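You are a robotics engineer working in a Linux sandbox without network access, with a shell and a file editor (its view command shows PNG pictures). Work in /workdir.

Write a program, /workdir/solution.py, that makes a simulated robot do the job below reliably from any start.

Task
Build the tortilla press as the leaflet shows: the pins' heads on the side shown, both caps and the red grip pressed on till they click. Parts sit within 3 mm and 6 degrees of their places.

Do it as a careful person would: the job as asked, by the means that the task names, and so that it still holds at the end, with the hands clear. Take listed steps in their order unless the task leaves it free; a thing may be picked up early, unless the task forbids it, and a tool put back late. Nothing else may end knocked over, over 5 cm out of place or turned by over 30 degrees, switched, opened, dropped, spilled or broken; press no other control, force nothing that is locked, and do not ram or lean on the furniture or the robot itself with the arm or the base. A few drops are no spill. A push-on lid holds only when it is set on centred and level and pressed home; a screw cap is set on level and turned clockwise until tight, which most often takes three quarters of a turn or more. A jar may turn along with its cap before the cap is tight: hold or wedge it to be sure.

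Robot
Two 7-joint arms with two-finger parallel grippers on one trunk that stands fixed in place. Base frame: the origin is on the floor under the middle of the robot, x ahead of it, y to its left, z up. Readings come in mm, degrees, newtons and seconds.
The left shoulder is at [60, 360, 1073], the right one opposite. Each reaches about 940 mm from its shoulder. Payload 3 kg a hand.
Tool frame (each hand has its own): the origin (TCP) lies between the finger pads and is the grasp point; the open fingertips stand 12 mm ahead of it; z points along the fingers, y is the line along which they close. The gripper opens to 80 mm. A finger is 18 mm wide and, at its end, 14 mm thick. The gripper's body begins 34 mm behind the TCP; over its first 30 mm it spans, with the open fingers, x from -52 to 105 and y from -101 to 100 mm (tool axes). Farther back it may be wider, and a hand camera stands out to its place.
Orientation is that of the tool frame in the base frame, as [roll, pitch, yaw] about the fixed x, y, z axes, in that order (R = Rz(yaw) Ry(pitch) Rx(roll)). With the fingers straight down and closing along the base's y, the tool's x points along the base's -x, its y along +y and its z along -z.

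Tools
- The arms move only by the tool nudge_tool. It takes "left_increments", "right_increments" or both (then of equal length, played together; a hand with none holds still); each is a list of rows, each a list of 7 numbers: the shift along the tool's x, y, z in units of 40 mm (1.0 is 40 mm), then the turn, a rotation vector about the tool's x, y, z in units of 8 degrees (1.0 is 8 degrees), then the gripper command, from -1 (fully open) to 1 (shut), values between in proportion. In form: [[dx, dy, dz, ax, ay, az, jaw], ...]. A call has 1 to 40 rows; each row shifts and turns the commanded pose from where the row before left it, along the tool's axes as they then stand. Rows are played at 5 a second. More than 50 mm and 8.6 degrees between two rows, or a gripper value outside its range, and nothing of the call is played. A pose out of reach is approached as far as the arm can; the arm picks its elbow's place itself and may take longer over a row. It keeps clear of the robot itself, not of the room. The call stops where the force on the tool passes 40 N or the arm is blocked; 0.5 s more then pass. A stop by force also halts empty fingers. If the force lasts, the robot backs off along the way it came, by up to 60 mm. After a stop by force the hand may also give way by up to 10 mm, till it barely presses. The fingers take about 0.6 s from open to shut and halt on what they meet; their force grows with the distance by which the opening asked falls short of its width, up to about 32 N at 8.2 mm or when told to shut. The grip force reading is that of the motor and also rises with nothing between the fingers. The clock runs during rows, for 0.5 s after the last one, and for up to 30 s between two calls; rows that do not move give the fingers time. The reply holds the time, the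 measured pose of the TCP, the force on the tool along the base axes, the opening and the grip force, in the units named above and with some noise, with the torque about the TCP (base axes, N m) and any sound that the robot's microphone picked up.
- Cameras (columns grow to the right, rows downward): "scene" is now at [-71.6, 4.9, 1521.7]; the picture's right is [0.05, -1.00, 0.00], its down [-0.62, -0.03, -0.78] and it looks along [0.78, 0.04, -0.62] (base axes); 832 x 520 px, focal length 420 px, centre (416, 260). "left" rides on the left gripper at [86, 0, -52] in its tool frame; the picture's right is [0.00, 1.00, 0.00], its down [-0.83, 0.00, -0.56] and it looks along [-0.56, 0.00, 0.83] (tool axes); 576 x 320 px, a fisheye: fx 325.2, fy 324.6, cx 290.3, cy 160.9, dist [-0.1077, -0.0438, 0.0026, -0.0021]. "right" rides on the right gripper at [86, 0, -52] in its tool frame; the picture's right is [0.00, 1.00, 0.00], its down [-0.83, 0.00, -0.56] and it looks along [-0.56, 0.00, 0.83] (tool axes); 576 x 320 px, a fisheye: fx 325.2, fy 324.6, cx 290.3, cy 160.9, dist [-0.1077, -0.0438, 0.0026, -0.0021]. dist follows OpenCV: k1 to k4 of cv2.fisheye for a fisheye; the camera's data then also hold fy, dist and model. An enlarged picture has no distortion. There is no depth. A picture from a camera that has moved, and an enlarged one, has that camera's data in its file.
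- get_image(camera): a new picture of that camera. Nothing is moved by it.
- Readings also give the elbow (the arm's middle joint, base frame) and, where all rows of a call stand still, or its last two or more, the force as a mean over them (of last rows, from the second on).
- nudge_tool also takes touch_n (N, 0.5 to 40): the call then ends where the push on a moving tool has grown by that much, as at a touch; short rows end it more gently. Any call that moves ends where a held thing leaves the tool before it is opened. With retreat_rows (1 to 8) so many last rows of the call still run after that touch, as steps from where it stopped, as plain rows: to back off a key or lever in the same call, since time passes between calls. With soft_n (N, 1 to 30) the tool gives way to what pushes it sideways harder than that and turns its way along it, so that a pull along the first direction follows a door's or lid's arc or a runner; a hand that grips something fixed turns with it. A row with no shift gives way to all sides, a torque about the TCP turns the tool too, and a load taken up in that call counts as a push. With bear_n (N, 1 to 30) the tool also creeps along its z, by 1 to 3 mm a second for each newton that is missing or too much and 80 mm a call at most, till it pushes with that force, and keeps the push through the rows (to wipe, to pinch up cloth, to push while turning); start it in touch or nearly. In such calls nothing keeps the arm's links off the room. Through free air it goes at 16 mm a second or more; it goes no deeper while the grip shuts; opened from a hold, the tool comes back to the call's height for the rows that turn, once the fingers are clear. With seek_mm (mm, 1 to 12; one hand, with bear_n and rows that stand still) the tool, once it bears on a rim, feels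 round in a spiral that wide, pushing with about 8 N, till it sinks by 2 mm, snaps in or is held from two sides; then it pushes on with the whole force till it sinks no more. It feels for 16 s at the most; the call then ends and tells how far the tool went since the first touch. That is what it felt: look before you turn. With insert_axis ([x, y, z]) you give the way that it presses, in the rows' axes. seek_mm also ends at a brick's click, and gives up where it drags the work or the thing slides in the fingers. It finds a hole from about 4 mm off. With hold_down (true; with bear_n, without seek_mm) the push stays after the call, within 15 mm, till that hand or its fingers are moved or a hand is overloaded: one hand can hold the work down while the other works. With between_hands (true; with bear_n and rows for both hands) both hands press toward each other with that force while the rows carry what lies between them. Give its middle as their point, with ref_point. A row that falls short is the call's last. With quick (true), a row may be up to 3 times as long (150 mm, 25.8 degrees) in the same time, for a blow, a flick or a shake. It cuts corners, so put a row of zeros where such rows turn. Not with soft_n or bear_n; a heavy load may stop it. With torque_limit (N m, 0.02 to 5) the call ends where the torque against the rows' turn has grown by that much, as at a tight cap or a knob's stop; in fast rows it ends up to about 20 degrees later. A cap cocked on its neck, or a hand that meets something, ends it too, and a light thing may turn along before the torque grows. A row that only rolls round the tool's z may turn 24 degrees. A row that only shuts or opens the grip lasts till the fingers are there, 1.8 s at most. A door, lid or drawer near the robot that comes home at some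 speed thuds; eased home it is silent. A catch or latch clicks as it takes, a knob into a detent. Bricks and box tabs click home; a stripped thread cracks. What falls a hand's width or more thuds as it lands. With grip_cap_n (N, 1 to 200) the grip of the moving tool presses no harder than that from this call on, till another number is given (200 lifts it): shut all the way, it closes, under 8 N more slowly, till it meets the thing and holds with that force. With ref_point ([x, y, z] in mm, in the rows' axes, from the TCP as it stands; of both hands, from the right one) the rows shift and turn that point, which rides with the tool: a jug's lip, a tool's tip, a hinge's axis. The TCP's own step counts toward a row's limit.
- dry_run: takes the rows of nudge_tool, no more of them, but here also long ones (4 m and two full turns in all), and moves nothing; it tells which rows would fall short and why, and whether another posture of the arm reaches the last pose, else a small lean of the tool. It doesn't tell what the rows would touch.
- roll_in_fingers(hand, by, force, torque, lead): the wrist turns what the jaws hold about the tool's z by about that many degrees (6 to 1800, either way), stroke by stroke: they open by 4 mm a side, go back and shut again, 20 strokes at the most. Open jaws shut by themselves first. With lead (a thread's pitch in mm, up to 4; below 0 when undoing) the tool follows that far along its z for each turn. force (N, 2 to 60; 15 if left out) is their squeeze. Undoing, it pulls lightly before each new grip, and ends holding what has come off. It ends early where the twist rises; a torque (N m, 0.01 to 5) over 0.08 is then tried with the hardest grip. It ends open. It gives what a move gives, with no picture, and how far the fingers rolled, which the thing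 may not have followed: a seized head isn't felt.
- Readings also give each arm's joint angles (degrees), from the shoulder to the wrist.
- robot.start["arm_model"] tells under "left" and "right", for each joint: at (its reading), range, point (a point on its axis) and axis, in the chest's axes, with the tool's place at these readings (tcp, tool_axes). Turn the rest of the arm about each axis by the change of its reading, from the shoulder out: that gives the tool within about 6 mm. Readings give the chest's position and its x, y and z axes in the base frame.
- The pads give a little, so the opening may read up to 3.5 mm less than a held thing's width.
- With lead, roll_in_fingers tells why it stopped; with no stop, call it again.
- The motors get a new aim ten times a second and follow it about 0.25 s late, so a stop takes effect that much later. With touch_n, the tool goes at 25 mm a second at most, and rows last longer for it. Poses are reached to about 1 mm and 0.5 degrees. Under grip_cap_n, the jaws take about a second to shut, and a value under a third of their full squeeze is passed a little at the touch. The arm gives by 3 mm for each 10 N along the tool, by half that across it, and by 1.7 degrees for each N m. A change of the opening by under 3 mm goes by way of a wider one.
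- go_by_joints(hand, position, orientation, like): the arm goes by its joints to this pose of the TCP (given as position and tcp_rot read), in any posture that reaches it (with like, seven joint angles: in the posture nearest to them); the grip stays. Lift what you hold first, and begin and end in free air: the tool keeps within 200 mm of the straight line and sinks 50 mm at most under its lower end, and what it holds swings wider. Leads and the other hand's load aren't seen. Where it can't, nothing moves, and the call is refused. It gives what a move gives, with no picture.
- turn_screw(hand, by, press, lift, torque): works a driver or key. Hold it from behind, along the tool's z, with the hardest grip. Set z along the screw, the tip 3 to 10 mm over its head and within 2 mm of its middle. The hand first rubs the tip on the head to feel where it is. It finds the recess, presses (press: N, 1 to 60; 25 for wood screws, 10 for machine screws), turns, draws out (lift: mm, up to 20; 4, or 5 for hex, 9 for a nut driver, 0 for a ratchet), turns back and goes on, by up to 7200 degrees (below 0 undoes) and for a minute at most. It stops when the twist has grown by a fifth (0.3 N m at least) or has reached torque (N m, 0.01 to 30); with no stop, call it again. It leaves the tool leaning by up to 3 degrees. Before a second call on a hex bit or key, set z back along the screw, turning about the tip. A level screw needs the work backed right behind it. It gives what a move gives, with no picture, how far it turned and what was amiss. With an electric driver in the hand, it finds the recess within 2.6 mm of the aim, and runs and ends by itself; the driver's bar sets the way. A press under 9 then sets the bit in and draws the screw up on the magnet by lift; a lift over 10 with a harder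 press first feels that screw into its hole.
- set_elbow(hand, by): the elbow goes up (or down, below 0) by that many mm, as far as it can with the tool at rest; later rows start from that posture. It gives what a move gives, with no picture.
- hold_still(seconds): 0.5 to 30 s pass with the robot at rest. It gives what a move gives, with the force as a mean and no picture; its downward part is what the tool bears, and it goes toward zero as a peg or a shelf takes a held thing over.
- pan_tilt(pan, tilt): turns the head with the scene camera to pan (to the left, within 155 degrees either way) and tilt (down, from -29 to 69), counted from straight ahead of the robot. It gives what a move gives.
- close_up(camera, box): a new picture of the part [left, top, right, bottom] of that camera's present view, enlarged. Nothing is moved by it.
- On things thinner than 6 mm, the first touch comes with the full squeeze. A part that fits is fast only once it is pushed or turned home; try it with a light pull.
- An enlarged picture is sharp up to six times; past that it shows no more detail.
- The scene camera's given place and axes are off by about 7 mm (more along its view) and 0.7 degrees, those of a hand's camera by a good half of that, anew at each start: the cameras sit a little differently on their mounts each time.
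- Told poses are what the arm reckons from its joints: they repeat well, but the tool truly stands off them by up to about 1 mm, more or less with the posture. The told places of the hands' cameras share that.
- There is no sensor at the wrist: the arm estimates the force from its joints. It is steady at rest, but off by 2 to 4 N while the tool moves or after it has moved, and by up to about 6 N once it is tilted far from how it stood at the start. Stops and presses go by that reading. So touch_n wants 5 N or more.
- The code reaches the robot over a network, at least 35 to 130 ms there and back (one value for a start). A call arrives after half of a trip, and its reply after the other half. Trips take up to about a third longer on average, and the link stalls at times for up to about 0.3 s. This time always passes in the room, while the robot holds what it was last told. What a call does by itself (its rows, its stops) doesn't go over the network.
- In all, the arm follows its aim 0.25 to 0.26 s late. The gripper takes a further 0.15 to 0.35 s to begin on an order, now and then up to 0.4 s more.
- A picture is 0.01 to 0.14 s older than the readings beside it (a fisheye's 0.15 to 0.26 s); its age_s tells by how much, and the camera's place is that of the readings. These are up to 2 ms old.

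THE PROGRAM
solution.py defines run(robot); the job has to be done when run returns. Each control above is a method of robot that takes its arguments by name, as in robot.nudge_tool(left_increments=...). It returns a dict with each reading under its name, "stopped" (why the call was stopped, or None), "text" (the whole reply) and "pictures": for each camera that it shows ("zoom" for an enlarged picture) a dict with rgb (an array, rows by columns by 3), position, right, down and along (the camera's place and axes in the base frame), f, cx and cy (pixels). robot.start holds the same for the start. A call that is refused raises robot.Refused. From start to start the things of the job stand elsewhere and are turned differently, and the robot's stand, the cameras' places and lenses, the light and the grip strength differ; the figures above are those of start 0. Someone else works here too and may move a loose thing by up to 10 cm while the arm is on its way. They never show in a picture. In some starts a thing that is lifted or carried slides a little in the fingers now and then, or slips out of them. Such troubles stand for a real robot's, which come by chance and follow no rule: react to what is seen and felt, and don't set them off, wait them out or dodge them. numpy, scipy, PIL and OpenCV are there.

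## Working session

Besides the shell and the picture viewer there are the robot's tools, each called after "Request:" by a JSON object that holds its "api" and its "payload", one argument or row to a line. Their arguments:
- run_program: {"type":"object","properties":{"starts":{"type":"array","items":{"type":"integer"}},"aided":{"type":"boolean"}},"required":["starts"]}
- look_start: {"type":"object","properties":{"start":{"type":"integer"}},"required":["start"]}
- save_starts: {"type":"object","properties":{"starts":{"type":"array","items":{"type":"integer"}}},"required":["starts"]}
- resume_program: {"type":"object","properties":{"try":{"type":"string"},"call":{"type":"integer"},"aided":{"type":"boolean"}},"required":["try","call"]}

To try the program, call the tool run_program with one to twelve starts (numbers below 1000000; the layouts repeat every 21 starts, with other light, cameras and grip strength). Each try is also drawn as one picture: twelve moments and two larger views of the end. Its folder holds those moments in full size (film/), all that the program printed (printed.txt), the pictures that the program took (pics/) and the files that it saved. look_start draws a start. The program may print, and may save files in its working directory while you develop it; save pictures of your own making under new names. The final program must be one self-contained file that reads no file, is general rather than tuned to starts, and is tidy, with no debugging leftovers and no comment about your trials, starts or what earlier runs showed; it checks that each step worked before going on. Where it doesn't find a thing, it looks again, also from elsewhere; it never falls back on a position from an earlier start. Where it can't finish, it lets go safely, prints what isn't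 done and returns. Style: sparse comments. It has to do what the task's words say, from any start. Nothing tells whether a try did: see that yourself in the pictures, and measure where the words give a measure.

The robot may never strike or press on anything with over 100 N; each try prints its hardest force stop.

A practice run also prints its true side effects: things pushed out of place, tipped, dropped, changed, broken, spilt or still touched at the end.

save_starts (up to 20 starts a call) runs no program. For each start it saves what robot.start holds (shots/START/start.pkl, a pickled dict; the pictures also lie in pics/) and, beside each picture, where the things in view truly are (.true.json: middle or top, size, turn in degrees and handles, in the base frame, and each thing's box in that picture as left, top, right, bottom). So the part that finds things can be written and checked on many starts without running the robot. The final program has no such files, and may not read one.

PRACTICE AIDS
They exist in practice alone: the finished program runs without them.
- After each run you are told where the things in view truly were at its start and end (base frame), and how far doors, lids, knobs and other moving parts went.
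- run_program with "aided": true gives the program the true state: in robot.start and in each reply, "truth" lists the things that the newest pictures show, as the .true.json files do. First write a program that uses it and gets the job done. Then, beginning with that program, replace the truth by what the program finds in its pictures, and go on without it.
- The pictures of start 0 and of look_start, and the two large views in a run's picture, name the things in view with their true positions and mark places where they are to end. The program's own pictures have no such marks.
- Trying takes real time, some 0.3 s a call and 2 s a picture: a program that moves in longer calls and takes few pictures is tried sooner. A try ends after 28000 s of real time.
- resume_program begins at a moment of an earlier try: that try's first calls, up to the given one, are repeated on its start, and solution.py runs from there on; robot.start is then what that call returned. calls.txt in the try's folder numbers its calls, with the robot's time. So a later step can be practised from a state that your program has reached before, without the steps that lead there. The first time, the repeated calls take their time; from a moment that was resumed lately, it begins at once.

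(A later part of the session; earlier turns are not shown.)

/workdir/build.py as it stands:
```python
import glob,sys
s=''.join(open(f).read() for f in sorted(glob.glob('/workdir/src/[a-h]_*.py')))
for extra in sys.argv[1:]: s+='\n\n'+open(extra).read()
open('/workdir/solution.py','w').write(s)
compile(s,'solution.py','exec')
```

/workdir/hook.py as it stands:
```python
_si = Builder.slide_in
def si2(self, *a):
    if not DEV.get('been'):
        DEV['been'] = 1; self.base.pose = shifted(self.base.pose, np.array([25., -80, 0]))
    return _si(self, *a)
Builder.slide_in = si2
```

Request:
{"api": "run_program", "payload": {
  "starts": [143,142],
  "aided": true
}}

```text
start 143: the program ran to its end; ended at 132 s after 69 calls; force stops 0; side effects: none; picture: runs/058_start143/film.png
truly, at the start (base frame, mm): press base middle [811.0, 135.0, 970.0], turned -2.0 degrees; top plate middle [616.0, 406.0, 940.0], turned -79.0 degrees; pressure block middle [708.0, 676.0, 930.0], turned -100.0 degrees; press lever middle [775.0, -26.0, 926.0], turned 176.0 degrees; pivot pin middle [803.0, -201.0, 930.0], turned 94.0 degrees; pivot pin middle [859.0, -197.0, 930.0], turned 94.0 degrees; lever grip middle [738.0, -112.0, 929.0], turned 166.0 degrees; pin cap middle [589.0, -54.0, 924.0], turned -25.0 degrees; pin cap middle [606.0, -107.0, 924.0], turned 18.0 degrees; tortilla press leaflet middle [873.0, 486.0, 1048.0], turned -94.0 degrees
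truly, at the end (base frame, mm): press base middle [811.0, 135.0, 970.0], turned -2.0 degrees; top plate middle [794.0, 136.0, 973.0], turned -2.0 degrees; pressure block middle [708.0, 676.0, 930.0], turned -100.0 degrees; press lever middle [775.0, -26.0, 926.0], turned 176.0 degrees; pivot pin middle [803.0, -201.0, 930.0], turned 94.0 degrees; pivot pin middle [859.0, -197.0, 930.0], turned 94.0 degrees; lever grip middle [738.0, -112.0, 929.0], turned 166.0 degrees; pin cap middle [589.0, -54.0, 924.0], turned -25.0 degrees; pin cap middle [606.0, -107.0, 924.0], turned 18.0 degrees; tortilla press leaflet middle [873.0, 486.0, 1048.0], turned -94.0 degrees; pin rest middle [832.0, -212.0, 923.0], turned -86.0 degrees; wrap drawer middle [685.0, -24.0, 756.0], slid to 0.0 (shut 0.0, open 357.0); fridge door middle [351.0, -719.0, 1262.0], turned to 0.0 degrees (shut 0.0, open 112.0)
truly, parts that move: fridge door turns from 0 (shut) to 112 (open) degrees: 0 at the start, 0 to 0 on the way, 0 at the end; wrap drawer slides from 0 (shut) to 357 (open) mm: 0 at the start, 0 to 0 on the way, 0 at the end; baking tool drawer slides from 0 (shut) to 357 (open) mm: 0 at the start, 0 to 0 on the way, 0 at the end
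9  1.6] yaw -0 tilt 0
[69 132s] until
.......................................................................................................................................................................................................
.......................................................................................................................................................................................................
.......................................................................................................................................................................................................
.......................................................................................................................................................................................................
.......................................................................................................................................................................................................
.......................................................................................................................................................................................................
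.......................................................................................................................................................................................................
.......................................................................................................................................................................................................
.......................................................................................................................................................................................................
.......................................................................................................................................................................................................
.......................................................................................................................................................................................................
.......................................................................................................................................................................................................

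[69 132s] END 1 ['28 the plate is held badly'] pp 0.9 cpu 21

start 142: the program ran to its end; ended at 202 s after 94 calls; force stops 0; side effects: none; picture: runs/058_start142/film.png
truly, at the start (base frame, mm): press base middle [841.0, -30.0, 970.0], turned 2.0 degrees; top plate middle [615.0, 301.0, 940.0], turned -50.0 degrees; pressure block middle [554.0, 102.0, 930.0], turned -108.0 degrees; press lever middle [769.0, -169.0, 926.0], turned 178.0 degrees; pivot pin middle [790.0, -332.0, 930.0], turned 92.0 degrees; pivot pin middle [846.0, -331.0, 930.0], turned 92.0 degrees; lever grip middle [708.0, -234.0, 929.0], turned -167.0 degrees; pin cap middle [585.0, -290.0, 924.0], turned -28.0 degrees; pin cap middle [635.0, -344.0, 924.0], turned 16.0 degrees; tortilla press leaflet middle [870.0, 326.0, 1048.0], turned -92.0 degrees; pin rest middle [818.0, -345.0, 923.0], turned -88.0 degrees
truly, at the end (base frame, mm): press base middle [641.0, -30.0, 970.0], turned 0.0 degrees; top plate middle [624.0, -30.0, 973.0], turned 0.0 degrees; pressure block middle [554.0, 102.0, 930.0], turned -108.0 degrees; press lever middle [769.0, -169.0, 926.0], turned 178.0 degrees; pivot pin middle [790.0, -332.0, 930.0], turned 92.0 degrees; pivot pin middle [846.0, -331.0, 930.0], turned 92.0 degrees; lever grip middle [708.0, -234.0, 929.0], turned -167.0 degrees; pin cap middle [585.0, -290.0, 924.0], turned -28.0 degrees; pin cap middle [635.0, -344.0, 924.0], turned 16.0 degrees; wrap drawer middle [685.0, -174.0, 756.0], slid to 0.0 (shut 0.0, open 357.0); pin rest middle [818.0, -345.0, 923.0], turned -88.0 degrees; tortilla press leaflet middle [870.0, 326.0, 1048.0], turned -92.0 degrees
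truly, parts that move: wrap drawer slides from 0 (shut) to 357 (open) mm: 0 at the start, 0 to 0 on the way, 0 at the end; baking tool drawer slides from 0 (shut) to 357 (open) mm: 0 at the start, 0 to 0 on the way, 0 at the end
7] yaw -0 tilt 0
[94 202s] until
.......................................................................................................................................................................................................
.......................................................................................................................................................................................................
.......................................................................................................................................................................................................
.......................................................................................................................................................................................................
.......................................................................................................................................................................................................
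.......................................................................................................................................................................................................
.......................................................................................................................................................................................................
.......................................................................................................................................................................................................
.......................................................................................................................................................................................................
.......................................................................................................................................................................................................
.......................................................................................................................................................................................................
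.......................................................................................................................................................................................................

[94 202s] END 1 ['52 the base is not where it was'] pp 0.9 cpu 22
```

```bash
cd /workdir && for s in 143 142; do grep -v "match\|fit \|^\.\.\.\|     [a-z]* \[" runs/058_start$s/printed.txt | cut -c1-150 | sed -n '/holds plate/,$p' | head -34; echo; done
```

```text
[28 48s]    holds plate w 32.0 [ 9.6 -0.  33. ] joints [  4.2   8.7  -9.8 123.5  10.   47.9 -90.9]
[28 48s] slide_in left plate 1.5 -6
[28 48s] SETBACK the plate is held badly
Setback: the plate is held badly.
[28 48s] free_hands
[29 50s] put_down left
[32 57s]   nudge 17 {'touch_n': 6} l [622.5 393.5 948.9] F[-0.3 -0.6 -0.2] w32.0 
[33 58s] let_go left
[35 61s] let_go left
[38 68s] overview
[42 68s]    top 915.2 front 502.0 right -356.0
[42 68s] STEP plate cpu 18
[44 77s] pick left plate
[45 84s] inspect left plate 14
[47 84s]    -> [622. 399. 915.] -90.2 err [ 0.  -0.8  0. ] yaw -0 tilt 0
[48 87s] inspect left plate 5
[50 87s]    -> [622.1 399.1 914.6] -90.3 err [ 0.2 -0.7 -0.4] yaw -0 tilt 0
[53 94s]   nudge 11 {'touch_n': 8} l [623.3 392.9 948.4] F[ 0.9 -1.2  0. ] w47.9 
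[57 100s]    holds plate w 32.0 [ 9.9 -0.  33.1] joints [ -8.2   9.7   3.6 121.8   6.6  49.3 -99.3]
[57 100s] slide_in left plate 1.5 -6
[59 110s] sight left plate
[62 110s]    in base [-0.5 -0.3 95.8] r[-0.2  0.3 -0. ] err [ 0.4  0.8 -0.1] yaw 1 tilt 0 | base err [0.7 0.1 1.7] yaw -0 tilt 0
[64 120s]   nudge 40 {'touch_n': 8} l [ 802.7  135.3 1007.9] F[-0.8 -1.9 -5.5] w32.0 
[65 124s]   nudge 21 {'touch_n': 8} l [802.8 135.2 988.2] F[-0.2 -0.7 -5.8] w32.0 stopped in row 15 (left hand): the force on the tool changed by as m
[66 126s]   nudge 8 {'touch_n': 11} l [801.4 135.8 981.6] F[-0.5 -1.   1.2] w32.0 
[66 126s] let_go left base 130
[69 132s] measure plate plate
[69 132s]    error plate True [ 0.1  0.4 -0. ] 0.01928710456348443 err [ 0.6 -0.7 -0. ] yaw -0 tilt 0 | base err [ 1.2 -0.9  1.6] yaw -0 tilt 0
[69 132s] until

[69 132s] END 1 ['28 the plate is held badly'] pp 0.9 cpu 21

[48 101s]    holds plate w 32.0 [ 7.3  0.1 33.6] joints [  1.6   9.7   5.1 121.8  -0.7  48.8 -42.5]
[48 101s] slide_in left plate 1.5 -6
[49 108s] sight left plate
[52 108s] SETBACK the base is not where it was
Setback: the base is not where it was.
[52 108s] free_hands
[53 111s] put_down left
[56 123s]   nudge 17 {'touch_n': 6} l [646.5 232.4 949. ] F[ 0.4 -0.4 -3.4] w32.0 
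[57 124s] let_go left
[59 128s] let_go left
[63 137s]    go_by_joints [ 13.1 -12.2  -8.7 122.9  -1.9  69.   41.5] like [-30.7 -14.1  31.7 122.4   7.8  69.9  33.7] got [-28.8 -14.   29.9 122.8   
[64 141s] overview
[68 141s]    top 915.3 front 502.0 right -510.0
[68 141s] STEP plate cpu 20
[70 149s] pick left plate
[71 156s] inspect left plate 14
[73 156s]    -> [646.3 225.1 915.2] 90.2 err [-0.7 -0.9  0.2] yaw 0 tilt 0
[74 160s] inspect left plate 5
[76 160s]    -> [646.4 225.5 915.1] 90.3 err [-0.6 -0.5  0.1] yaw 0 tilt 0
[79 167s]   nudge 11 {'touch_n': 8} l [645.9 232.6 949.4] F[-1.5  0.5  0.1] w48.1 
[82 172s]    holds plate w 32.0 [ 7.1 -0.  34.4] joints [-13.2  16.8  26.8 114.   -9.4  51.3 108.6]
[82 172s] slide_in left plate 1.5 -6
[83 178s] sight left plate
[86 178s]    in base [-0.3 -0.6 92.8] r[0.3 0.1 0.1] err [-0.8 -0.2  0.1] yaw 0 tilt 0 | base err [ 0.3 -0.4  1.9] yaw -0 tilt 0
[87 180s]   nudge 2  l [ 630.5  -30.2 1069.4] F[-0.4  1.3 -8.3] w32.0 
[90 191s]   nudge 40 {'touch_n': 8} l [ 630.8  -29.7 1008.9] F[-1.2  1.3 -4.4] w32.0 
[91 196s]   nudge 21 {'touch_n': 8} l [630.6 -29.9 982.5] F[-0.1  1.5 -5.7] w32.0 stopped in row 21 (left hand): the force on the tool changed by as m
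[91 196s] let_go left base 130
[94 202s] measure plate plate
[94 202s]    error plate True [ 0.5  0.3 -0. ] 0.0975505161302279 err [-0.1 -0.4  0.1] yaw -0 tilt 0 | base err [ 0.2 -0.7  1.7] yaw -0 tilt 0
[94 202s] until

[94 202s] END 1 ['52 the base is not where it was'] pp 0.9 cpu 22
```

```bash
cd /workdir && mv hook.py hook_shift.py; printf '\n\n' > dev.cfg; cp -r src src_v13; python3 build.py dev.py
```

```text
(no output)
```

Request:
{"api": "run_program", "payload": {
  "starts": [148,149,150,151,152,153,154,155,156,157,158,159]
}}

```text
start 148: the program ran to its end; ended at 659 s after 327 calls; force stops 0; side effects: none; picture: runs/059_start148/film.png
truly, at the start (base frame, mm): press base middle [746.0, -76.0, 970.0], turned 4.0 degrees; top plate middle [650.0, 199.0, 940.0], turned 79.0 degrees; pressure block middle [659.0, 390.0, 930.0], turned -19.0 degrees; press lever middle [735.0, -205.0, 926.0], turned -179.0 degrees; pivot pin middle [820.0, -382.0, 930.0], turned 93.0 degrees; pivot pin middle [876.0, -379.0, 930.0], turned 93.0 degrees; lever grip middle [593.0, -302.0, 929.0], turned 179.0 degrees; pin cap middle [725.0, -276.0, 924.0], turned 31.0 degrees; pin cap middle [655.0, -422.0, 924.0], turned 27.0 degrees
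truly, at the end (base frame, mm): press base middle [650.0, -30.0, 970.0], turned -3.0 degrees; top plate middle [633.0, -29.0, 973.0], turned -3.0 degrees; pressure block middle [704.0, -32.0, 983.0], turned -3.0 degrees; press lever middle [640.0, -29.0, 1009.0], turned -3.0 degrees; pivot pin middle [756.0, -37.0, 1008.0], turned -3.0 degrees; pivot pin middle [541.0, -28.0, 977.0], turned -3.0 degrees; lever grip middle [498.0, -23.0, 1009.0], turned 73.0 degrees; pin cap middle [758.0, 10.0, 1008.0], turned -3.0 degrees; pin cap middle [544.0, 18.0, 977.0], turned -3.0 degrees
truly, parts that move: wrap drawer slides from 0 (shut) to 357 (open) mm: 0 at the start, 0 to 0 on the way, 0 at the end; baking tool drawer slides from 0 (shut) to 357 (open) mm: 0 at the start, 0 to 0 on the way, 0 at the end
378  | base 
[326 654s] free_hands
The press is built.
.......................................................................................................................................................................................................
.......................................................................................................................................................................................................
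.......................................................................................................................................................................................................
.......................................................................................................................................................................................................
.......................................................................................................................................................................................................
.......................................................................................................................................................................................................
.......................................................................................................................................................................................................
.......................................................................................................................................................................................................
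.......................................................................................................................................................................................................
.......................................................................................................................................................................................................
.......................................................................................................................................................................................................
.......................................................................................................................................................................................................

[327 659s] END 8 [] KeyError('base') cpu 47

start 149: the program ran to its end; ended at 748 s after 362 calls; force stops 0; side effects: none; picture: runs/059_start149/film.png
truly, at the start (base frame, mm): press base middle [725.0, 70.0, 970.0], turned 173.0 degrees; top plate middle [674.0, 335.0, 940.0], turned -94.0 degrees; pressure block middle [544.0, 447.0, 930.0], turned -178.0 degrees; press lever middle [727.0, -71.0, 926.0], turned 180.0 degrees; pivot pin middle [838.0, -155.0, 930.0], turned 83.0 degrees; pivot pin middle [893.0, -162.0, 930.0], turned 83.0 degrees; lever grip middle [710.0, -132.0, 929.0], turned -164.0 degrees; pin cap middle [684.0, -242.0, 924.0], turned -15.0 degrees; pin cap middle [535.0, -163.0, 924.0], turned -6.0 degrees; tortilla press leaflet middle [879.0, 410.0, 1048.0], turned -90.0 degrees; pin rest middle [864.0, -172.0, 923.0], turned -97.0 degrees
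truly, at the end (base frame, mm): press base middle [643.0, 127.0, 970.0], turned 2.0 degrees; top plate middle [626.0, 127.0, 973.0], turned 2.0 degrees; pressure block middle [697.0, 129.0, 983.0], turned 1.0 degrees; press lever middle [633.0, 127.0, 1009.0], turned 0.0 degrees; pivot pin middle [534.0, 120.0, 977.0], turned 2.0 degrees; pivot pin middle [749.0, 127.0, 1008.0], turned -178.0 degrees; lever grip middle [492.0, 122.0, 1009.0], turned -88.0 degrees; pin cap middle [747.0, 174.0, 1008.0], turned 2.0 degrees; pin cap middle [533.0, 166.0, 977.0], turned 2.0 degrees
truly, parts that move: wrap drawer slides from 0 (shut) to 357 (open) mm: 0 at the start, 0 to 0 on the way, 0 at the end; baking tool drawer slides from 0 (shut) to 357 (open) mm: 0 at the start, 0 to 0 on the way, 0 at the end
ss is built.
.......................................................................................................................................................................................................
.......................................................................................................................................................................................................
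.......................................................................................................................................................................................................
.......................................................................................................................................................................................................
.......................................................................................................................................................................................................
.......................................................................................................................................................................................................
.......................................................................................................................................................................................................
.......................................................................................................................................................................................................
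.......................................................................................................................................................................................................
.......................................................................................................................................................................................................
.......................................................................................................................................................................................................
.......................................................................................................................................................................................................

[362 748s] END 8 ['315 the grip has slipped out of the hand'] KeyError('base') cpu 67

start 150: the program ran to its end; ended at 671 s after 324 calls; force stops 0; side effects: none; picture: runs/059_start150/film.png
truly, at the start (base frame, mm): press base middle [797.0, 83.0, 970.0], turned 2.0 degrees; top plate middle [619.0, 351.0, 940.0], turned 76.0 degrees; pressure block middle [634.0, 540.0, 930.0], turned 178.0 degrees; press lever middle [726.0, -62.0, 926.0], turned 171.0 degrees; pivot pin middle [833.0, -253.0, 930.0], turned 114.0 degrees; pivot pin middle [884.0, -231.0, 930.0], turned 114.0 degrees; lever grip middle [751.0, -163.0, 929.0], turned 175.0 degrees; pin cap middle [609.0, -130.0, 924.0], turned 4.0 degrees; pin cap middle [623.0, -309.0, 924.0], turned -26.0 degrees
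truly, at the end (base frame, mm): press base middle [649.0, 128.0, 970.0], turned -1.0 degrees; top plate middle [631.0, 128.0, 973.0], turned -1.0 degrees; pressure block middle [702.0, 127.0, 983.0], turned 179.0 degrees; press lever middle [639.0, 128.0, 1009.0], turned 1.0 degrees; pivot pin middle [540.0, 125.0, 977.0], turned 0.0 degrees; pivot pin middle [755.0, 124.0, 1008.0], turned -1.0 degrees; lever grip middle [497.0, 129.0, 1009.0], turned -81.0 degrees; pin cap middle [540.0, 172.0, 977.0], turned -1.0 degrees; pin cap middle [755.0, 170.0, 1008.0], turned -1.0 degrees
truly, parts that move: wrap drawer slides from 0 (shut) to 357 (open) mm: 0 at the start, 0 to 0 on the way, 0 at the end; baking tool drawer slides from 0 (shut) to 357 (open) mm: 0 at the start, 0 to 0 on the way, 0 at the end
014  | base 
[323 665s] free_hands
The press is built.
.......................................................................................................................................................................................................
.......................................................................................................................................................................................................
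.......................................................................................................................................................................................................
.......................................................................................................................................................................................................
.......................................................................................................................................................................................................
.......................................................................................................................................................................................................
.......................................................................................................................................................................................................
.......................................................................................................................................................................................................
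.......................................................................................................................................................................................................
.......................................................................................................................................................................................................
.......................................................................................................................................................................................................
.......................................................................................................................................................................................................

[324 671s] END 8 [] KeyError('base') cpu 54

start 151: the program ran to its end; ended at 972 s after 447 calls; force stops 0; side effects: none; picture: runs/059_start151/film.png
truly, at the start (base frame, mm): press base middle [829.0, 72.0, 970.0], turned -3.0 degrees; top plate middle [694.0, 303.0, 940.0], turned -82.0 degrees; pressure block middle [630.0, 529.0, 930.0], turned -74.0 degrees; press lever middle [770.0, -76.0, 926.0], turned 177.0 degrees; pivot pin middle [760.0, -205.0, 930.0], turned 101.0 degrees; pivot pin middle [816.0, -194.0, 930.0], turned 101.0 degrees; lever grip middle [649.0, -138.0, 929.0], turned -174.0 degrees; pin cap middle [628.0, -231.0, 924.0], turned 0.0 degrees; pin cap middle [627.0, -294.0, 924.0], turned -34.0 degrees; pin rest middle [791.0, -213.0, 923.0], turned -79.0 degrees
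truly, at the end (base frame, mm): press base middle [697.0, 112.0, 970.0], turned -1.0 degrees; top plate middle [680.0, 113.0, 973.0], turned -1.0 degrees; pressure block middle [751.0, 111.0, 983.0], turned -2.0 degrees; press lever middle [688.0, 113.0, 1009.0], turned 1.0 degrees; pivot pin middle [803.0, 107.0, 1008.0], turned -1.0 degrees; pivot pin middle [588.0, 111.0, 977.0], turned -1.0 degrees; lever grip middle [546.0, 115.0, 1009.0], turned 56.0 degrees; pin cap middle [804.0, 154.0, 1008.0], turned 179.0 degrees; pin cap middle [589.0, 157.0, 977.0], turned -1.0 degrees
truly, parts that move: wrap drawer slides from 0 (shut) to 357 (open) mm: 0 at the start, 0 to 0 on the way, 0 at the end; baking tool drawer slides from 0 (shut) to 357 (open) mm: 0 at the start, 0 to 0 on the way, 0 at the end
......................................................................................................................................
.......................................................................................................................................................................................................
.......................................................................................................................................................................................................
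.......................................................................................................................................................................................................
.......................................................................................................................................................................................................
.......................................................................................................................................................................................................
.......................................................................................................................................................................................................
.......................................................................................................................................................................................................
.......................................................................................................................................................................................................
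.......................................................................................................................................................................................................
.......................................................................................................................................................................................................
.......................................................................................................................................................................................................

[447 972s] END 8 ['106 the cap has slipped out of the hand', '280 the cap is not where it was', '348 the cap has slipped out of the hand'] KeyError('base') cpu 124

start 152: the program ran to its end; ended at 635 s after 347 calls; force stops 0; side effects: none; picture: runs/059_start152/film.png
truly, at the start (base frame, mm): press base middle [752.0, 78.0, 970.0], turned 1.0 degrees; top plate middle [645.0, 376.0, 940.0], turned -92.0 degrees; pressure block middle [645.0, 601.0, 930.0], turned -135.0 degrees; press lever middle [754.0, -52.0, 926.0], turned 179.0 degrees; pivot pin middle [811.0, -146.0, 930.0], turned 50.0 degrees; pivot pin middle [854.0, -182.0, 930.0], turned 50.0 degrees; lever grip middle [584.0, -158.0, 929.0], turned 171.0 degrees; pin cap middle [540.0, -86.0, 924.0], turned -16.0 degrees; pin cap middle [609.0, -309.0, 924.0], turned -29.0 degrees; tortilla press leaflet middle [861.0, 392.0, 1048.0], turned -89.0 degrees; pin rest middle [824.0, -174.0, 923.0], turned -130.0 degrees
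truly, at the end (base frame, mm): press base middle [638.0, 100.0, 970.0], turned -4.0 degrees; top plate middle [620.0, 101.0, 973.0], turned -4.0 degrees; pressure block middle [691.0, 96.0, 983.0], turned -4.0 degrees; press lever middle [627.0, 101.0, 1009.0], turned -3.0 degrees; pivot pin middle [743.0, 89.0, 1008.0], turned -4.0 degrees; pivot pin middle [528.0, 104.0, 977.0], turned -4.0 degrees; lever grip middle [485.0, 111.0, 1009.0], turned -49.0 degrees; pin cap middle [532.0, 151.0, 977.0], turned -4.0 degrees; pin cap middle [746.0, 136.0, 1008.0], turned -4.0 degrees
truly, parts that move: wrap drawer slides from 0 (shut) to 357 (open) mm: 0 at the start, 0 to 0 on the way, 0 at the end; baking tool drawer slides from 0 (shut) to 357 (open) mm: 0 at the start, 0 to 0 on the way, 0 at the end
ss is built.
.......................................................................................................................................................................................................
.......................................................................................................................................................................................................
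.......................................................................................................................................................................................................
.......................................................................................................................................................................................................
.......................................................................................................................................................................................................
.......................................................................................................................................................................................................
.......................................................................................................................................................................................................
.......................................................................................................................................................................................................
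.......................................................................................................................................................................................................
.......................................................................................................................................................................................................
.......................................................................................................................................................................................................
.......................................................................................................................................................................................................

[347 635s] END 8 ['30 the plate has slipped out of the hand'] KeyError('base') cpu 49

start 153: the program ran to its end; ended at 694 s after 348 calls; force stops 0; side effects: none; picture: runs/059_start153/film.png
truly, at the start (base frame, mm): press base middle [750.0, -76.0, 970.0], turned 172.0 degrees; top plate middle [652.0, 139.0, 940.0], turned -176.0 degrees; pressure block middle [588.0, 372.0, 930.0], turned -147.0 degrees; press lever middle [709.0, -210.0, 926.0], turned 180.0 degrees; pivot pin middle [778.0, -322.0, 930.0], turned 123.0 degrees; pivot pin middle [825.0, -292.0, 930.0], turned 123.0 degrees; lever grip middle [626.0, -275.0, 929.0], turned -171.0 degrees; pin cap middle [637.0, -330.0, 924.0], turned 17.0 degrees; pin cap middle [639.0, -389.0, 924.0], turned -29.0 degrees; tortilla press leaflet middle [879.0, 260.0, 1048.0], turned -90.0 degrees; pin rest middle [809.0, -318.0, 923.0], turned -57.0 degrees
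truly, at the end (base frame, mm): press base middle [640.0, 3.0, 970.0], turned 2.0 degrees; top plate middle [624.0, 3.0, 973.0], turned 2.0 degrees; pressure block middle [694.0, 5.0, 983.0], turned 2.0 degrees; press lever middle [631.0, 2.0, 1009.0], turned 0.0 degrees; pivot pin middle [746.0, 4.0, 1008.0], turned 2.0 degrees; pivot pin middle [531.0, -5.0, 977.0], turned 2.0 degrees; lever grip middle [489.0, -3.0, 1009.0], turned -66.0 degrees; pin cap middle [744.0, 51.0, 1008.0], turned 2.0 degrees; pin cap middle [530.0, 42.0, 977.0], turned 2.0 degrees
truly, parts that move: wrap drawer slides from 0 (shut) to 357 (open) mm: 0 at the start, 0 to 0 on the way, 0 at the end; baking tool drawer slides from 0 (shut) to 357 (open) mm: 0 at the start, 0 to 0 on the way, 0 at the end
466  | base 
[347 688s] free_hands
The press is built.
.......................................................................................................................................................................................................
.......................................................................................................................................................................................................
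.......................................................................................................................................................................................................
.......................................................................................................................................................................................................
.......................................................................................................................................................................................................
.......................................................................................................................................................................................................
.......................................................................................................................................................................................................
.......................................................................................................................................................................................................
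.......................................................................................................................................................................................................
.......................................................................................................................................................................................................
.......................................................................................................................................................................................................
.......................................................................................................................................................................................................

[348 694s] END 8 [] KeyError('base') cpu 49

start 154: the program ran to its end; ended at 943 s after 473 calls; force stops 0; side effects: none; picture: runs/059_start154/film.png
truly, at the start (base frame, mm): press base middle [796.0, 15.0, 970.0], turned -1.0 degrees; top plate middle [657.0, 247.0, 940.0], turned 104.0 degrees; pressure block middle [595.0, 437.0, 930.0], turned -129.0 degrees; press lever middle [791.0, -124.0, 926.0], turned -174.0 degrees; pivot pin middle [783.0, -258.0, 930.0], turned 78.0 degrees; pivot pin middle [838.0, -269.0, 930.0], turned 78.0 degrees; lever grip middle [582.0, -146.0, 929.0], turned 180.0 degrees; pin cap middle [657.0, -294.0, 924.0], turned 26.0 degrees; pin cap middle [561.0, -354.0, 924.0], turned 10.0 degrees; pin rest middle [808.0, -276.0, 923.0], turned -102.0 degrees; tortilla press leaflet middle [879.0, 360.0, 1048.0], turned -90.0 degrees
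truly, at the end (base frame, mm): press base middle [647.0, 66.0, 970.0], turned -1.0 degrees; top plate middle [630.0, 67.0, 973.0], turned -1.0 degrees; pressure block middle [701.0, 66.0, 983.0], turned 179.0 degrees; press lever middle [637.0, 67.0, 1009.0], turned -179.0 degrees; pivot pin middle [752.0, 61.0, 1008.0], turned -1.0 degrees; pivot pin middle [538.0, 64.0, 977.0], turned -1.0 degrees; lever grip middle [495.0, 68.0, 1009.0], turned -47.0 degrees; pin cap middle [753.0, 108.0, 1008.0], turned -1.0 degrees; pin cap middle [539.0, 111.0, 977.0], turned -1.0 degrees
truly, parts that move: wrap drawer slides from 0 (shut) to 357 (open) mm: 0 at the start, 0 to 0 on the way, 0 at the end; baking tool drawer slides from 0 (shut) to 357 (open) mm: 0 at the start, 0 to 0 on the way, 0 at the end
...............................................................................
.......................................................................................................................................................................................................
.......................................................................................................................................................................................................
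.......................................................................................................................................................................................................
.......................................................................................................................................................................................................
.......................................................................................................................................................................................................
.......................................................................................................................................................................................................
.......................................................................................................................................................................................................
.......................................................................................................................................................................................................
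.......................................................................................................................................................................................................
.......................................................................................................................................................................................................
.......................................................................................................................................................................................................

[473 943s] END 8 ['141 the block has slipped out of the hand', '207 the lever has slipped out of the hand', '299 the pin has slipped out of the hand', '325 the pin has slipped out of the hand'] KeyError('base') cpu 118

start 155: the program ran to its end; ended at 679 s after 334 calls; force stops 0; side effects: none; picture: runs/059_start155/film.png
truly, at the start (base frame, mm): press base middle [766.0, 23.0, 970.0], turned 171.0 degrees; top plate middle [696.0, 296.0, 940.0], turned -99.0 degrees; pressure block middle [624.0, 499.0, 930.0], turned -60.0 degrees; press lever middle [759.0, -110.0, 926.0], turned 180.0 degrees; pivot pin middle [751.0, -293.0, 930.0], turned 58.0 degrees; pivot pin middle [798.0, -322.0, 930.0], turned 58.0 degrees; lever grip middle [784.0, -199.0, 929.0], turned 171.0 degrees; pin cap middle [608.0, -186.0, 924.0], turned 5.0 degrees; pin cap middle [675.0, -217.0, 924.0], turned -21.0 degrees; pin rest middle [767.0, -319.0, 923.0], turned -122.0 degrees; tortilla press leaflet middle [917.0, 387.0, 1048.0], turned -88.0 degrees
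truly, at the end (base frame, mm): press base middle [691.0, 94.0, 970.0], turned 5.0 degrees; top plate middle [674.0, 93.0, 973.0], turned 5.0 degrees; pressure block middle [745.0, 99.0, 983.0], turned -175.0 degrees; press lever middle [681.0, 93.0, 1009.0], turned 5.0 degrees; pivot pin middle [797.0, 101.0, 1008.0], turned 5.0 degrees; pivot pin middle [583.0, 81.0, 977.0], turned 6.0 degrees; lever grip middle [539.0, 81.0, 1009.0], turned -49.0 degrees; pin cap middle [793.0, 147.0, 1008.0], turned 5.0 degrees; pin cap middle [579.0, 127.0, 977.0], turned 6.0 degrees
truly, parts that move: wrap drawer slides from 0 (shut) to 357 (open) mm: 0 at the start, 0 to 0 on the way, 0 at the end; baking tool drawer slides from 0 (shut) to 357 (open) mm: 0 at the start, 0 to 0 on the way, 0 at the end
357  | base 
[333 672s] free_hands
The press is built.
.......................................................................................................................................................................................................
.......................................................................................................................................................................................................
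.......................................................................................................................................................................................................
.......................................................................................................................................................................................................
.......................................................................................................................................................................................................
.......................................................................................................................................................................................................
.......................................................................................................................................................................................................
.......................................................................................................................................................................................................
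.......................................................................................................................................................................................................
.......................................................................................................................................................................................................
.......................................................................................................................................................................................................
.......................................................................................................................................................................................................

[334 678s] END 8 [] KeyError('base') cpu 50

start 156: the program ran to its end; ended at 663 s after 313 calls; force stops 0; side effects: none; picture: runs/059_start156/film.png
truly, at the start (base frame, mm): press base middle [781.0, 39.0, 970.0], turned -175.0 degrees; top plate middle [641.0, 263.0, 940.0], turned 178.0 degrees; pressure block middle [600.0, 415.0, 930.0], turned 62.0 degrees; press lever middle [736.0, -104.0, 926.0], turned 175.0 degrees; pivot pin middle [733.0, -289.0, 930.0], turned 69.0 degrees; pivot pin middle [785.0, -310.0, 930.0], turned 69.0 degrees; lever grip middle [725.0, -195.0, 929.0], turned 156.0 degrees; pin cap middle [619.0, -220.0, 924.0], turned -1.0 degrees; pin cap middle [570.0, -316.0, 924.0], turned -30.0 degrees; pin rest middle [754.0, -312.0, 923.0], turned -111.0 degrees; tortilla press leaflet middle [877.0, 364.0, 1048.0], turned -90.0 degrees
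truly, at the end (base frame, mm): press base middle [648.0, 72.0, 970.0], turned 2.0 degrees; top plate middle [631.0, 71.0, 973.0], turned 2.0 degrees; pressure block middle [702.0, 73.0, 983.0], turned -179.0 degrees; press lever middle [637.0, 71.0, 1009.0], turned -2.0 degrees; pivot pin middle [754.0, 72.0, 1008.0], turned 2.0 degrees; pivot pin middle [539.0, 64.0, 977.0], turned 3.0 degrees; lever grip middle [496.0, 65.0, 1009.0], turned 77.0 degrees; pin cap middle [537.0, 111.0, 977.0], turned 3.0 degrees; pin cap middle [752.0, 119.0, 1008.0], turned 2.0 degrees
truly, parts that move: wrap drawer slides from 0 (shut) to 357 (open) mm: 0 at the start, 0 to 0 on the way, 0 at the end; baking tool drawer slides from 0 (shut) to 357 (open) mm: 0 at the start, 0 to 0 on the way, 0 at the end
175  | base 
[312 657s] free_hands
The press is built.
.......................................................................................................................................................................................................
.......................................................................................................................................................................................................
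.......................................................................................................................................................................................................
.......................................................................................................................................................................................................
.......................................................................................................................................................................................................
.......................................................................................................................................................................................................
.......................................................................................................................................................................................................
.......................................................................................................................................................................................................
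.......................................................................................................................................................................................................
.......................................................................................................................................................................................................
.......................................................................................................................................................................................................
.......................................................................................................................................................................................................

[313 663s] END 8 [] KeyError('base') cpu 42

start 157: the program ran to its end; ended at 598 s after 297 calls; force stops 0; side effects: none; picture: runs/059_start157/film.png
truly, at the start (base frame, mm): press base middle [760.0, 13.0, 970.0], turned -1.0 degrees; top plate middle [642.0, 262.0, 940.0], turned 12.0 degrees; pressure block middle [595.0, 560.0, 930.0], turned 10.0 degrees; press lever middle [738.0, -133.0, 926.0], turned 179.0 degrees; pivot pin middle [734.0, -286.0, 930.0], turned 52.0 degrees; pivot pin middle [779.0, -320.0, 930.0], turned 52.0 degrees; lever grip middle [586.0, -199.0, 929.0], turned -167.0 degrees; pin cap middle [622.0, -255.0, 924.0], turned -34.0 degrees; pin cap middle [561.0, -321.0, 924.0], turned 13.0 degrees; tortilla press leaflet middle [879.0, 360.0, 1048.0], turned -90.0 degrees; pin rest middle [748.0, -314.0, 923.0], turned -128.0 degrees
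truly, at the end (base frame, mm): press base middle [645.0, 55.0, 970.0], turned -1.0 degrees; top plate middle [627.0, 55.0, 973.0], turned -1.0 degrees; pressure block middle [698.0, 54.0, 983.0], turned -1.0 degrees; press lever middle [634.0, 56.0, 1009.0], turned 3.0 degrees; pivot pin middle [750.0, 49.0, 1008.0], turned -1.0 degrees; pivot pin middle [535.0, 54.0, 977.0], turned -1.0 degrees; lever grip middle [492.0, 59.0, 1009.0], turned 43.0 degrees; pin cap middle [751.0, 96.0, 1008.0], turned -1.0 degrees; pin cap middle [536.0, 101.0, 977.0], turned -1.0 degrees
truly, parts that move: wrap drawer slides from 0 (shut) to 357 (open) mm: 0 at the start, 0 to 0 on the way, 0 at the end; baking tool drawer slides from 0 (shut) to 357 (open) mm: 0 at the start, 0 to 0 on the way, 0 at the end
787  | base 
[296 592s] free_hands
The press is built.
.......................................................................................................................................................................................................
.......................................................................................................................................................................................................
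.......................................................................................................................................................................................................
.......................................................................................................................................................................................................
.......................................................................................................................................................................................................
.......................................................................................................................................................................................................
.......................................................................................................................................................................................................
.......................................................................................................................................................................................................
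.......................................................................................................................................................................................................
.......................................................................................................................................................................................................
.......................................................................................................................................................................................................
.......................................................................................................................................................................................................

[297 598s] END 8 [] KeyError('base') cpu 41

start 158: the program ran to its end; ended at 761 s after 368 calls; force stops 0; side effects: none; picture: runs/059_start158/film.png
truly, at the start (base frame, mm): press base middle [698.0, 74.0, 970.0], turned 170.0 degrees; top plate middle [657.0, 393.0, 940.0], turned 76.0 degrees; pressure block middle [676.0, 585.0, 930.0], turned -136.0 degrees; press lever middle [709.0, -60.0, 926.0], turned 180.0 degrees; pivot pin middle [835.0, -153.0, 930.0], turned 116.0 degrees; pivot pin middle [885.0, -128.0, 930.0], turned 116.0 degrees; lever grip middle [706.0, -154.0, 929.0], turned -153.0 degrees; pin cap middle [754.0, -224.0, 924.0], turned 19.0 degrees; pin cap middle [657.0, -281.0, 924.0], turned 33.0 degrees; tortilla press leaflet middle [878.0, 433.0, 1048.0], turned -91.0 degrees
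truly, at the end (base frame, mm): press base middle [648.0, 121.0, 970.0], turned 2.0 degrees; top plate middle [631.0, 121.0, 973.0], turned 2.0 degrees; pressure block middle [702.0, 123.0, 983.0], turned 1.0 degrees; press lever middle [638.0, 121.0, 1009.0], turned 1.0 degrees; pivot pin middle [539.0, 115.0, 977.0], turned 2.0 degrees; pivot pin middle [754.0, 121.0, 1008.0], turned 2.0 degrees; lever grip middle [496.0, 117.0, 1009.0], turned 51.0 degrees; pin cap middle [538.0, 162.0, 977.0], turned 2.0 degrees; pin cap middle [753.0, 168.0, 1008.0], turned 2.0 degrees
truly, parts that move: wrap drawer slides from 0 (shut) to 357 (open) mm: 0 at the start, 0 to 0 on the way, 0 at the end; baking tool drawer slides from 0 (shut) to 357 (open) mm: 0 at the start, 0 to 0 on the way, 0 at the end
098  | base 
[367 755s] free_hands
The press is built.
.......................................................................................................................................................................................................
.......................................................................................................................................................................................................
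.......................................................................................................................................................................................................
.......................................................................................................................................................................................................
.......................................................................................................................................................................................................
.......................................................................................................................................................................................................
.......................................................................................................................................................................................................
.......................................................................................................................................................................................................
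.......................................................................................................................................................................................................
.......................................................................................................................................................................................................
.......................................................................................................................................................................................................
.......................................................................................................................................................................................................

[368 761s] END 8 [] KeyError('base') cpu 67

start 159: the program ran to its end; ended at 731 s after 355 calls; force stops 0; side effects: none; picture: runs/059_start159/film.png
truly, at the start (base frame, mm): press base middle [756.0, 135.0, 970.0], turned -7.0 degrees; top plate middle [650.0, 454.0, 940.0], turned -98.0 degrees; pressure block middle [614.0, 660.0, 930.0], turned 48.0 degrees; press lever middle [740.0, -16.0, 926.0], turned 172.0 degrees; pivot pin middle [855.0, -113.0, 930.0], turned 80.0 degrees; pivot pin middle [910.0, -123.0, 930.0], turned 80.0 degrees; lever grip middle [645.0, -93.0, 929.0], turned -165.0 degrees; pin cap middle [724.0, -218.0, 924.0], turned 32.0 degrees; pin cap middle [679.0, -285.0, 924.0], turned -20.0 degrees
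truly, at the end (base frame, mm): press base middle [653.0, 167.0, 970.0], turned -3.0 degrees; top plate middle [635.0, 169.0, 973.0], turned -3.0 degrees; pressure block middle [707.0, 165.0, 983.0], turned -3.0 degrees; press lever middle [643.0, 168.0, 1009.0], turned -5.0 degrees; pivot pin middle [544.0, 169.0, 977.0], turned 177.0 degrees; pivot pin middle [758.0, 159.0, 1008.0], turned -3.0 degrees; lever grip middle [501.0, 174.0, 1009.0], turned 43.0 degrees; pin cap middle [760.0, 206.0, 1008.0], turned -3.0 degrees; pin cap middle [546.0, 216.0, 977.0], turned 178.0 degrees; fridge door middle [351.0, -719.0, 1262.0], turned to 0.0 degrees (shut 0.0, open 112.0)
truly, parts that move: fridge door turns from 0 (shut) to 112 (open) degrees: 0 at the start, 0 to 0 on the way, 0 at the end; wrap drawer slides from 0 (shut) to 357 (open) mm: 0 at the start, 0 to 0 on the way, 0 at the end; baking tool drawer slides from 0 (shut) to 357 (open) mm: 0 at the start, 0 to 0 on the way, 0 at the end
344  | base 
[354 726s] free_hands
The press is built.
.......................................................................................................................................................................................................
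.......................................................................................................................................................................................................
.......................................................................................................................................................................................................
.......................................................................................................................................................................................................
.......................................................................................................................................................................................................
.......................................................................................................................................................................................................
.......................................................................................................................................................................................................
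.......................................................................................................................................................................................................
.......................................................................................................................................................................................................
.......................................................................................................................................................................................................
.......................................................................................................................................................................................................
.......................................................................................................................................................................................................

[355 731s] END 8 [] KeyError('base') cpu 83
```

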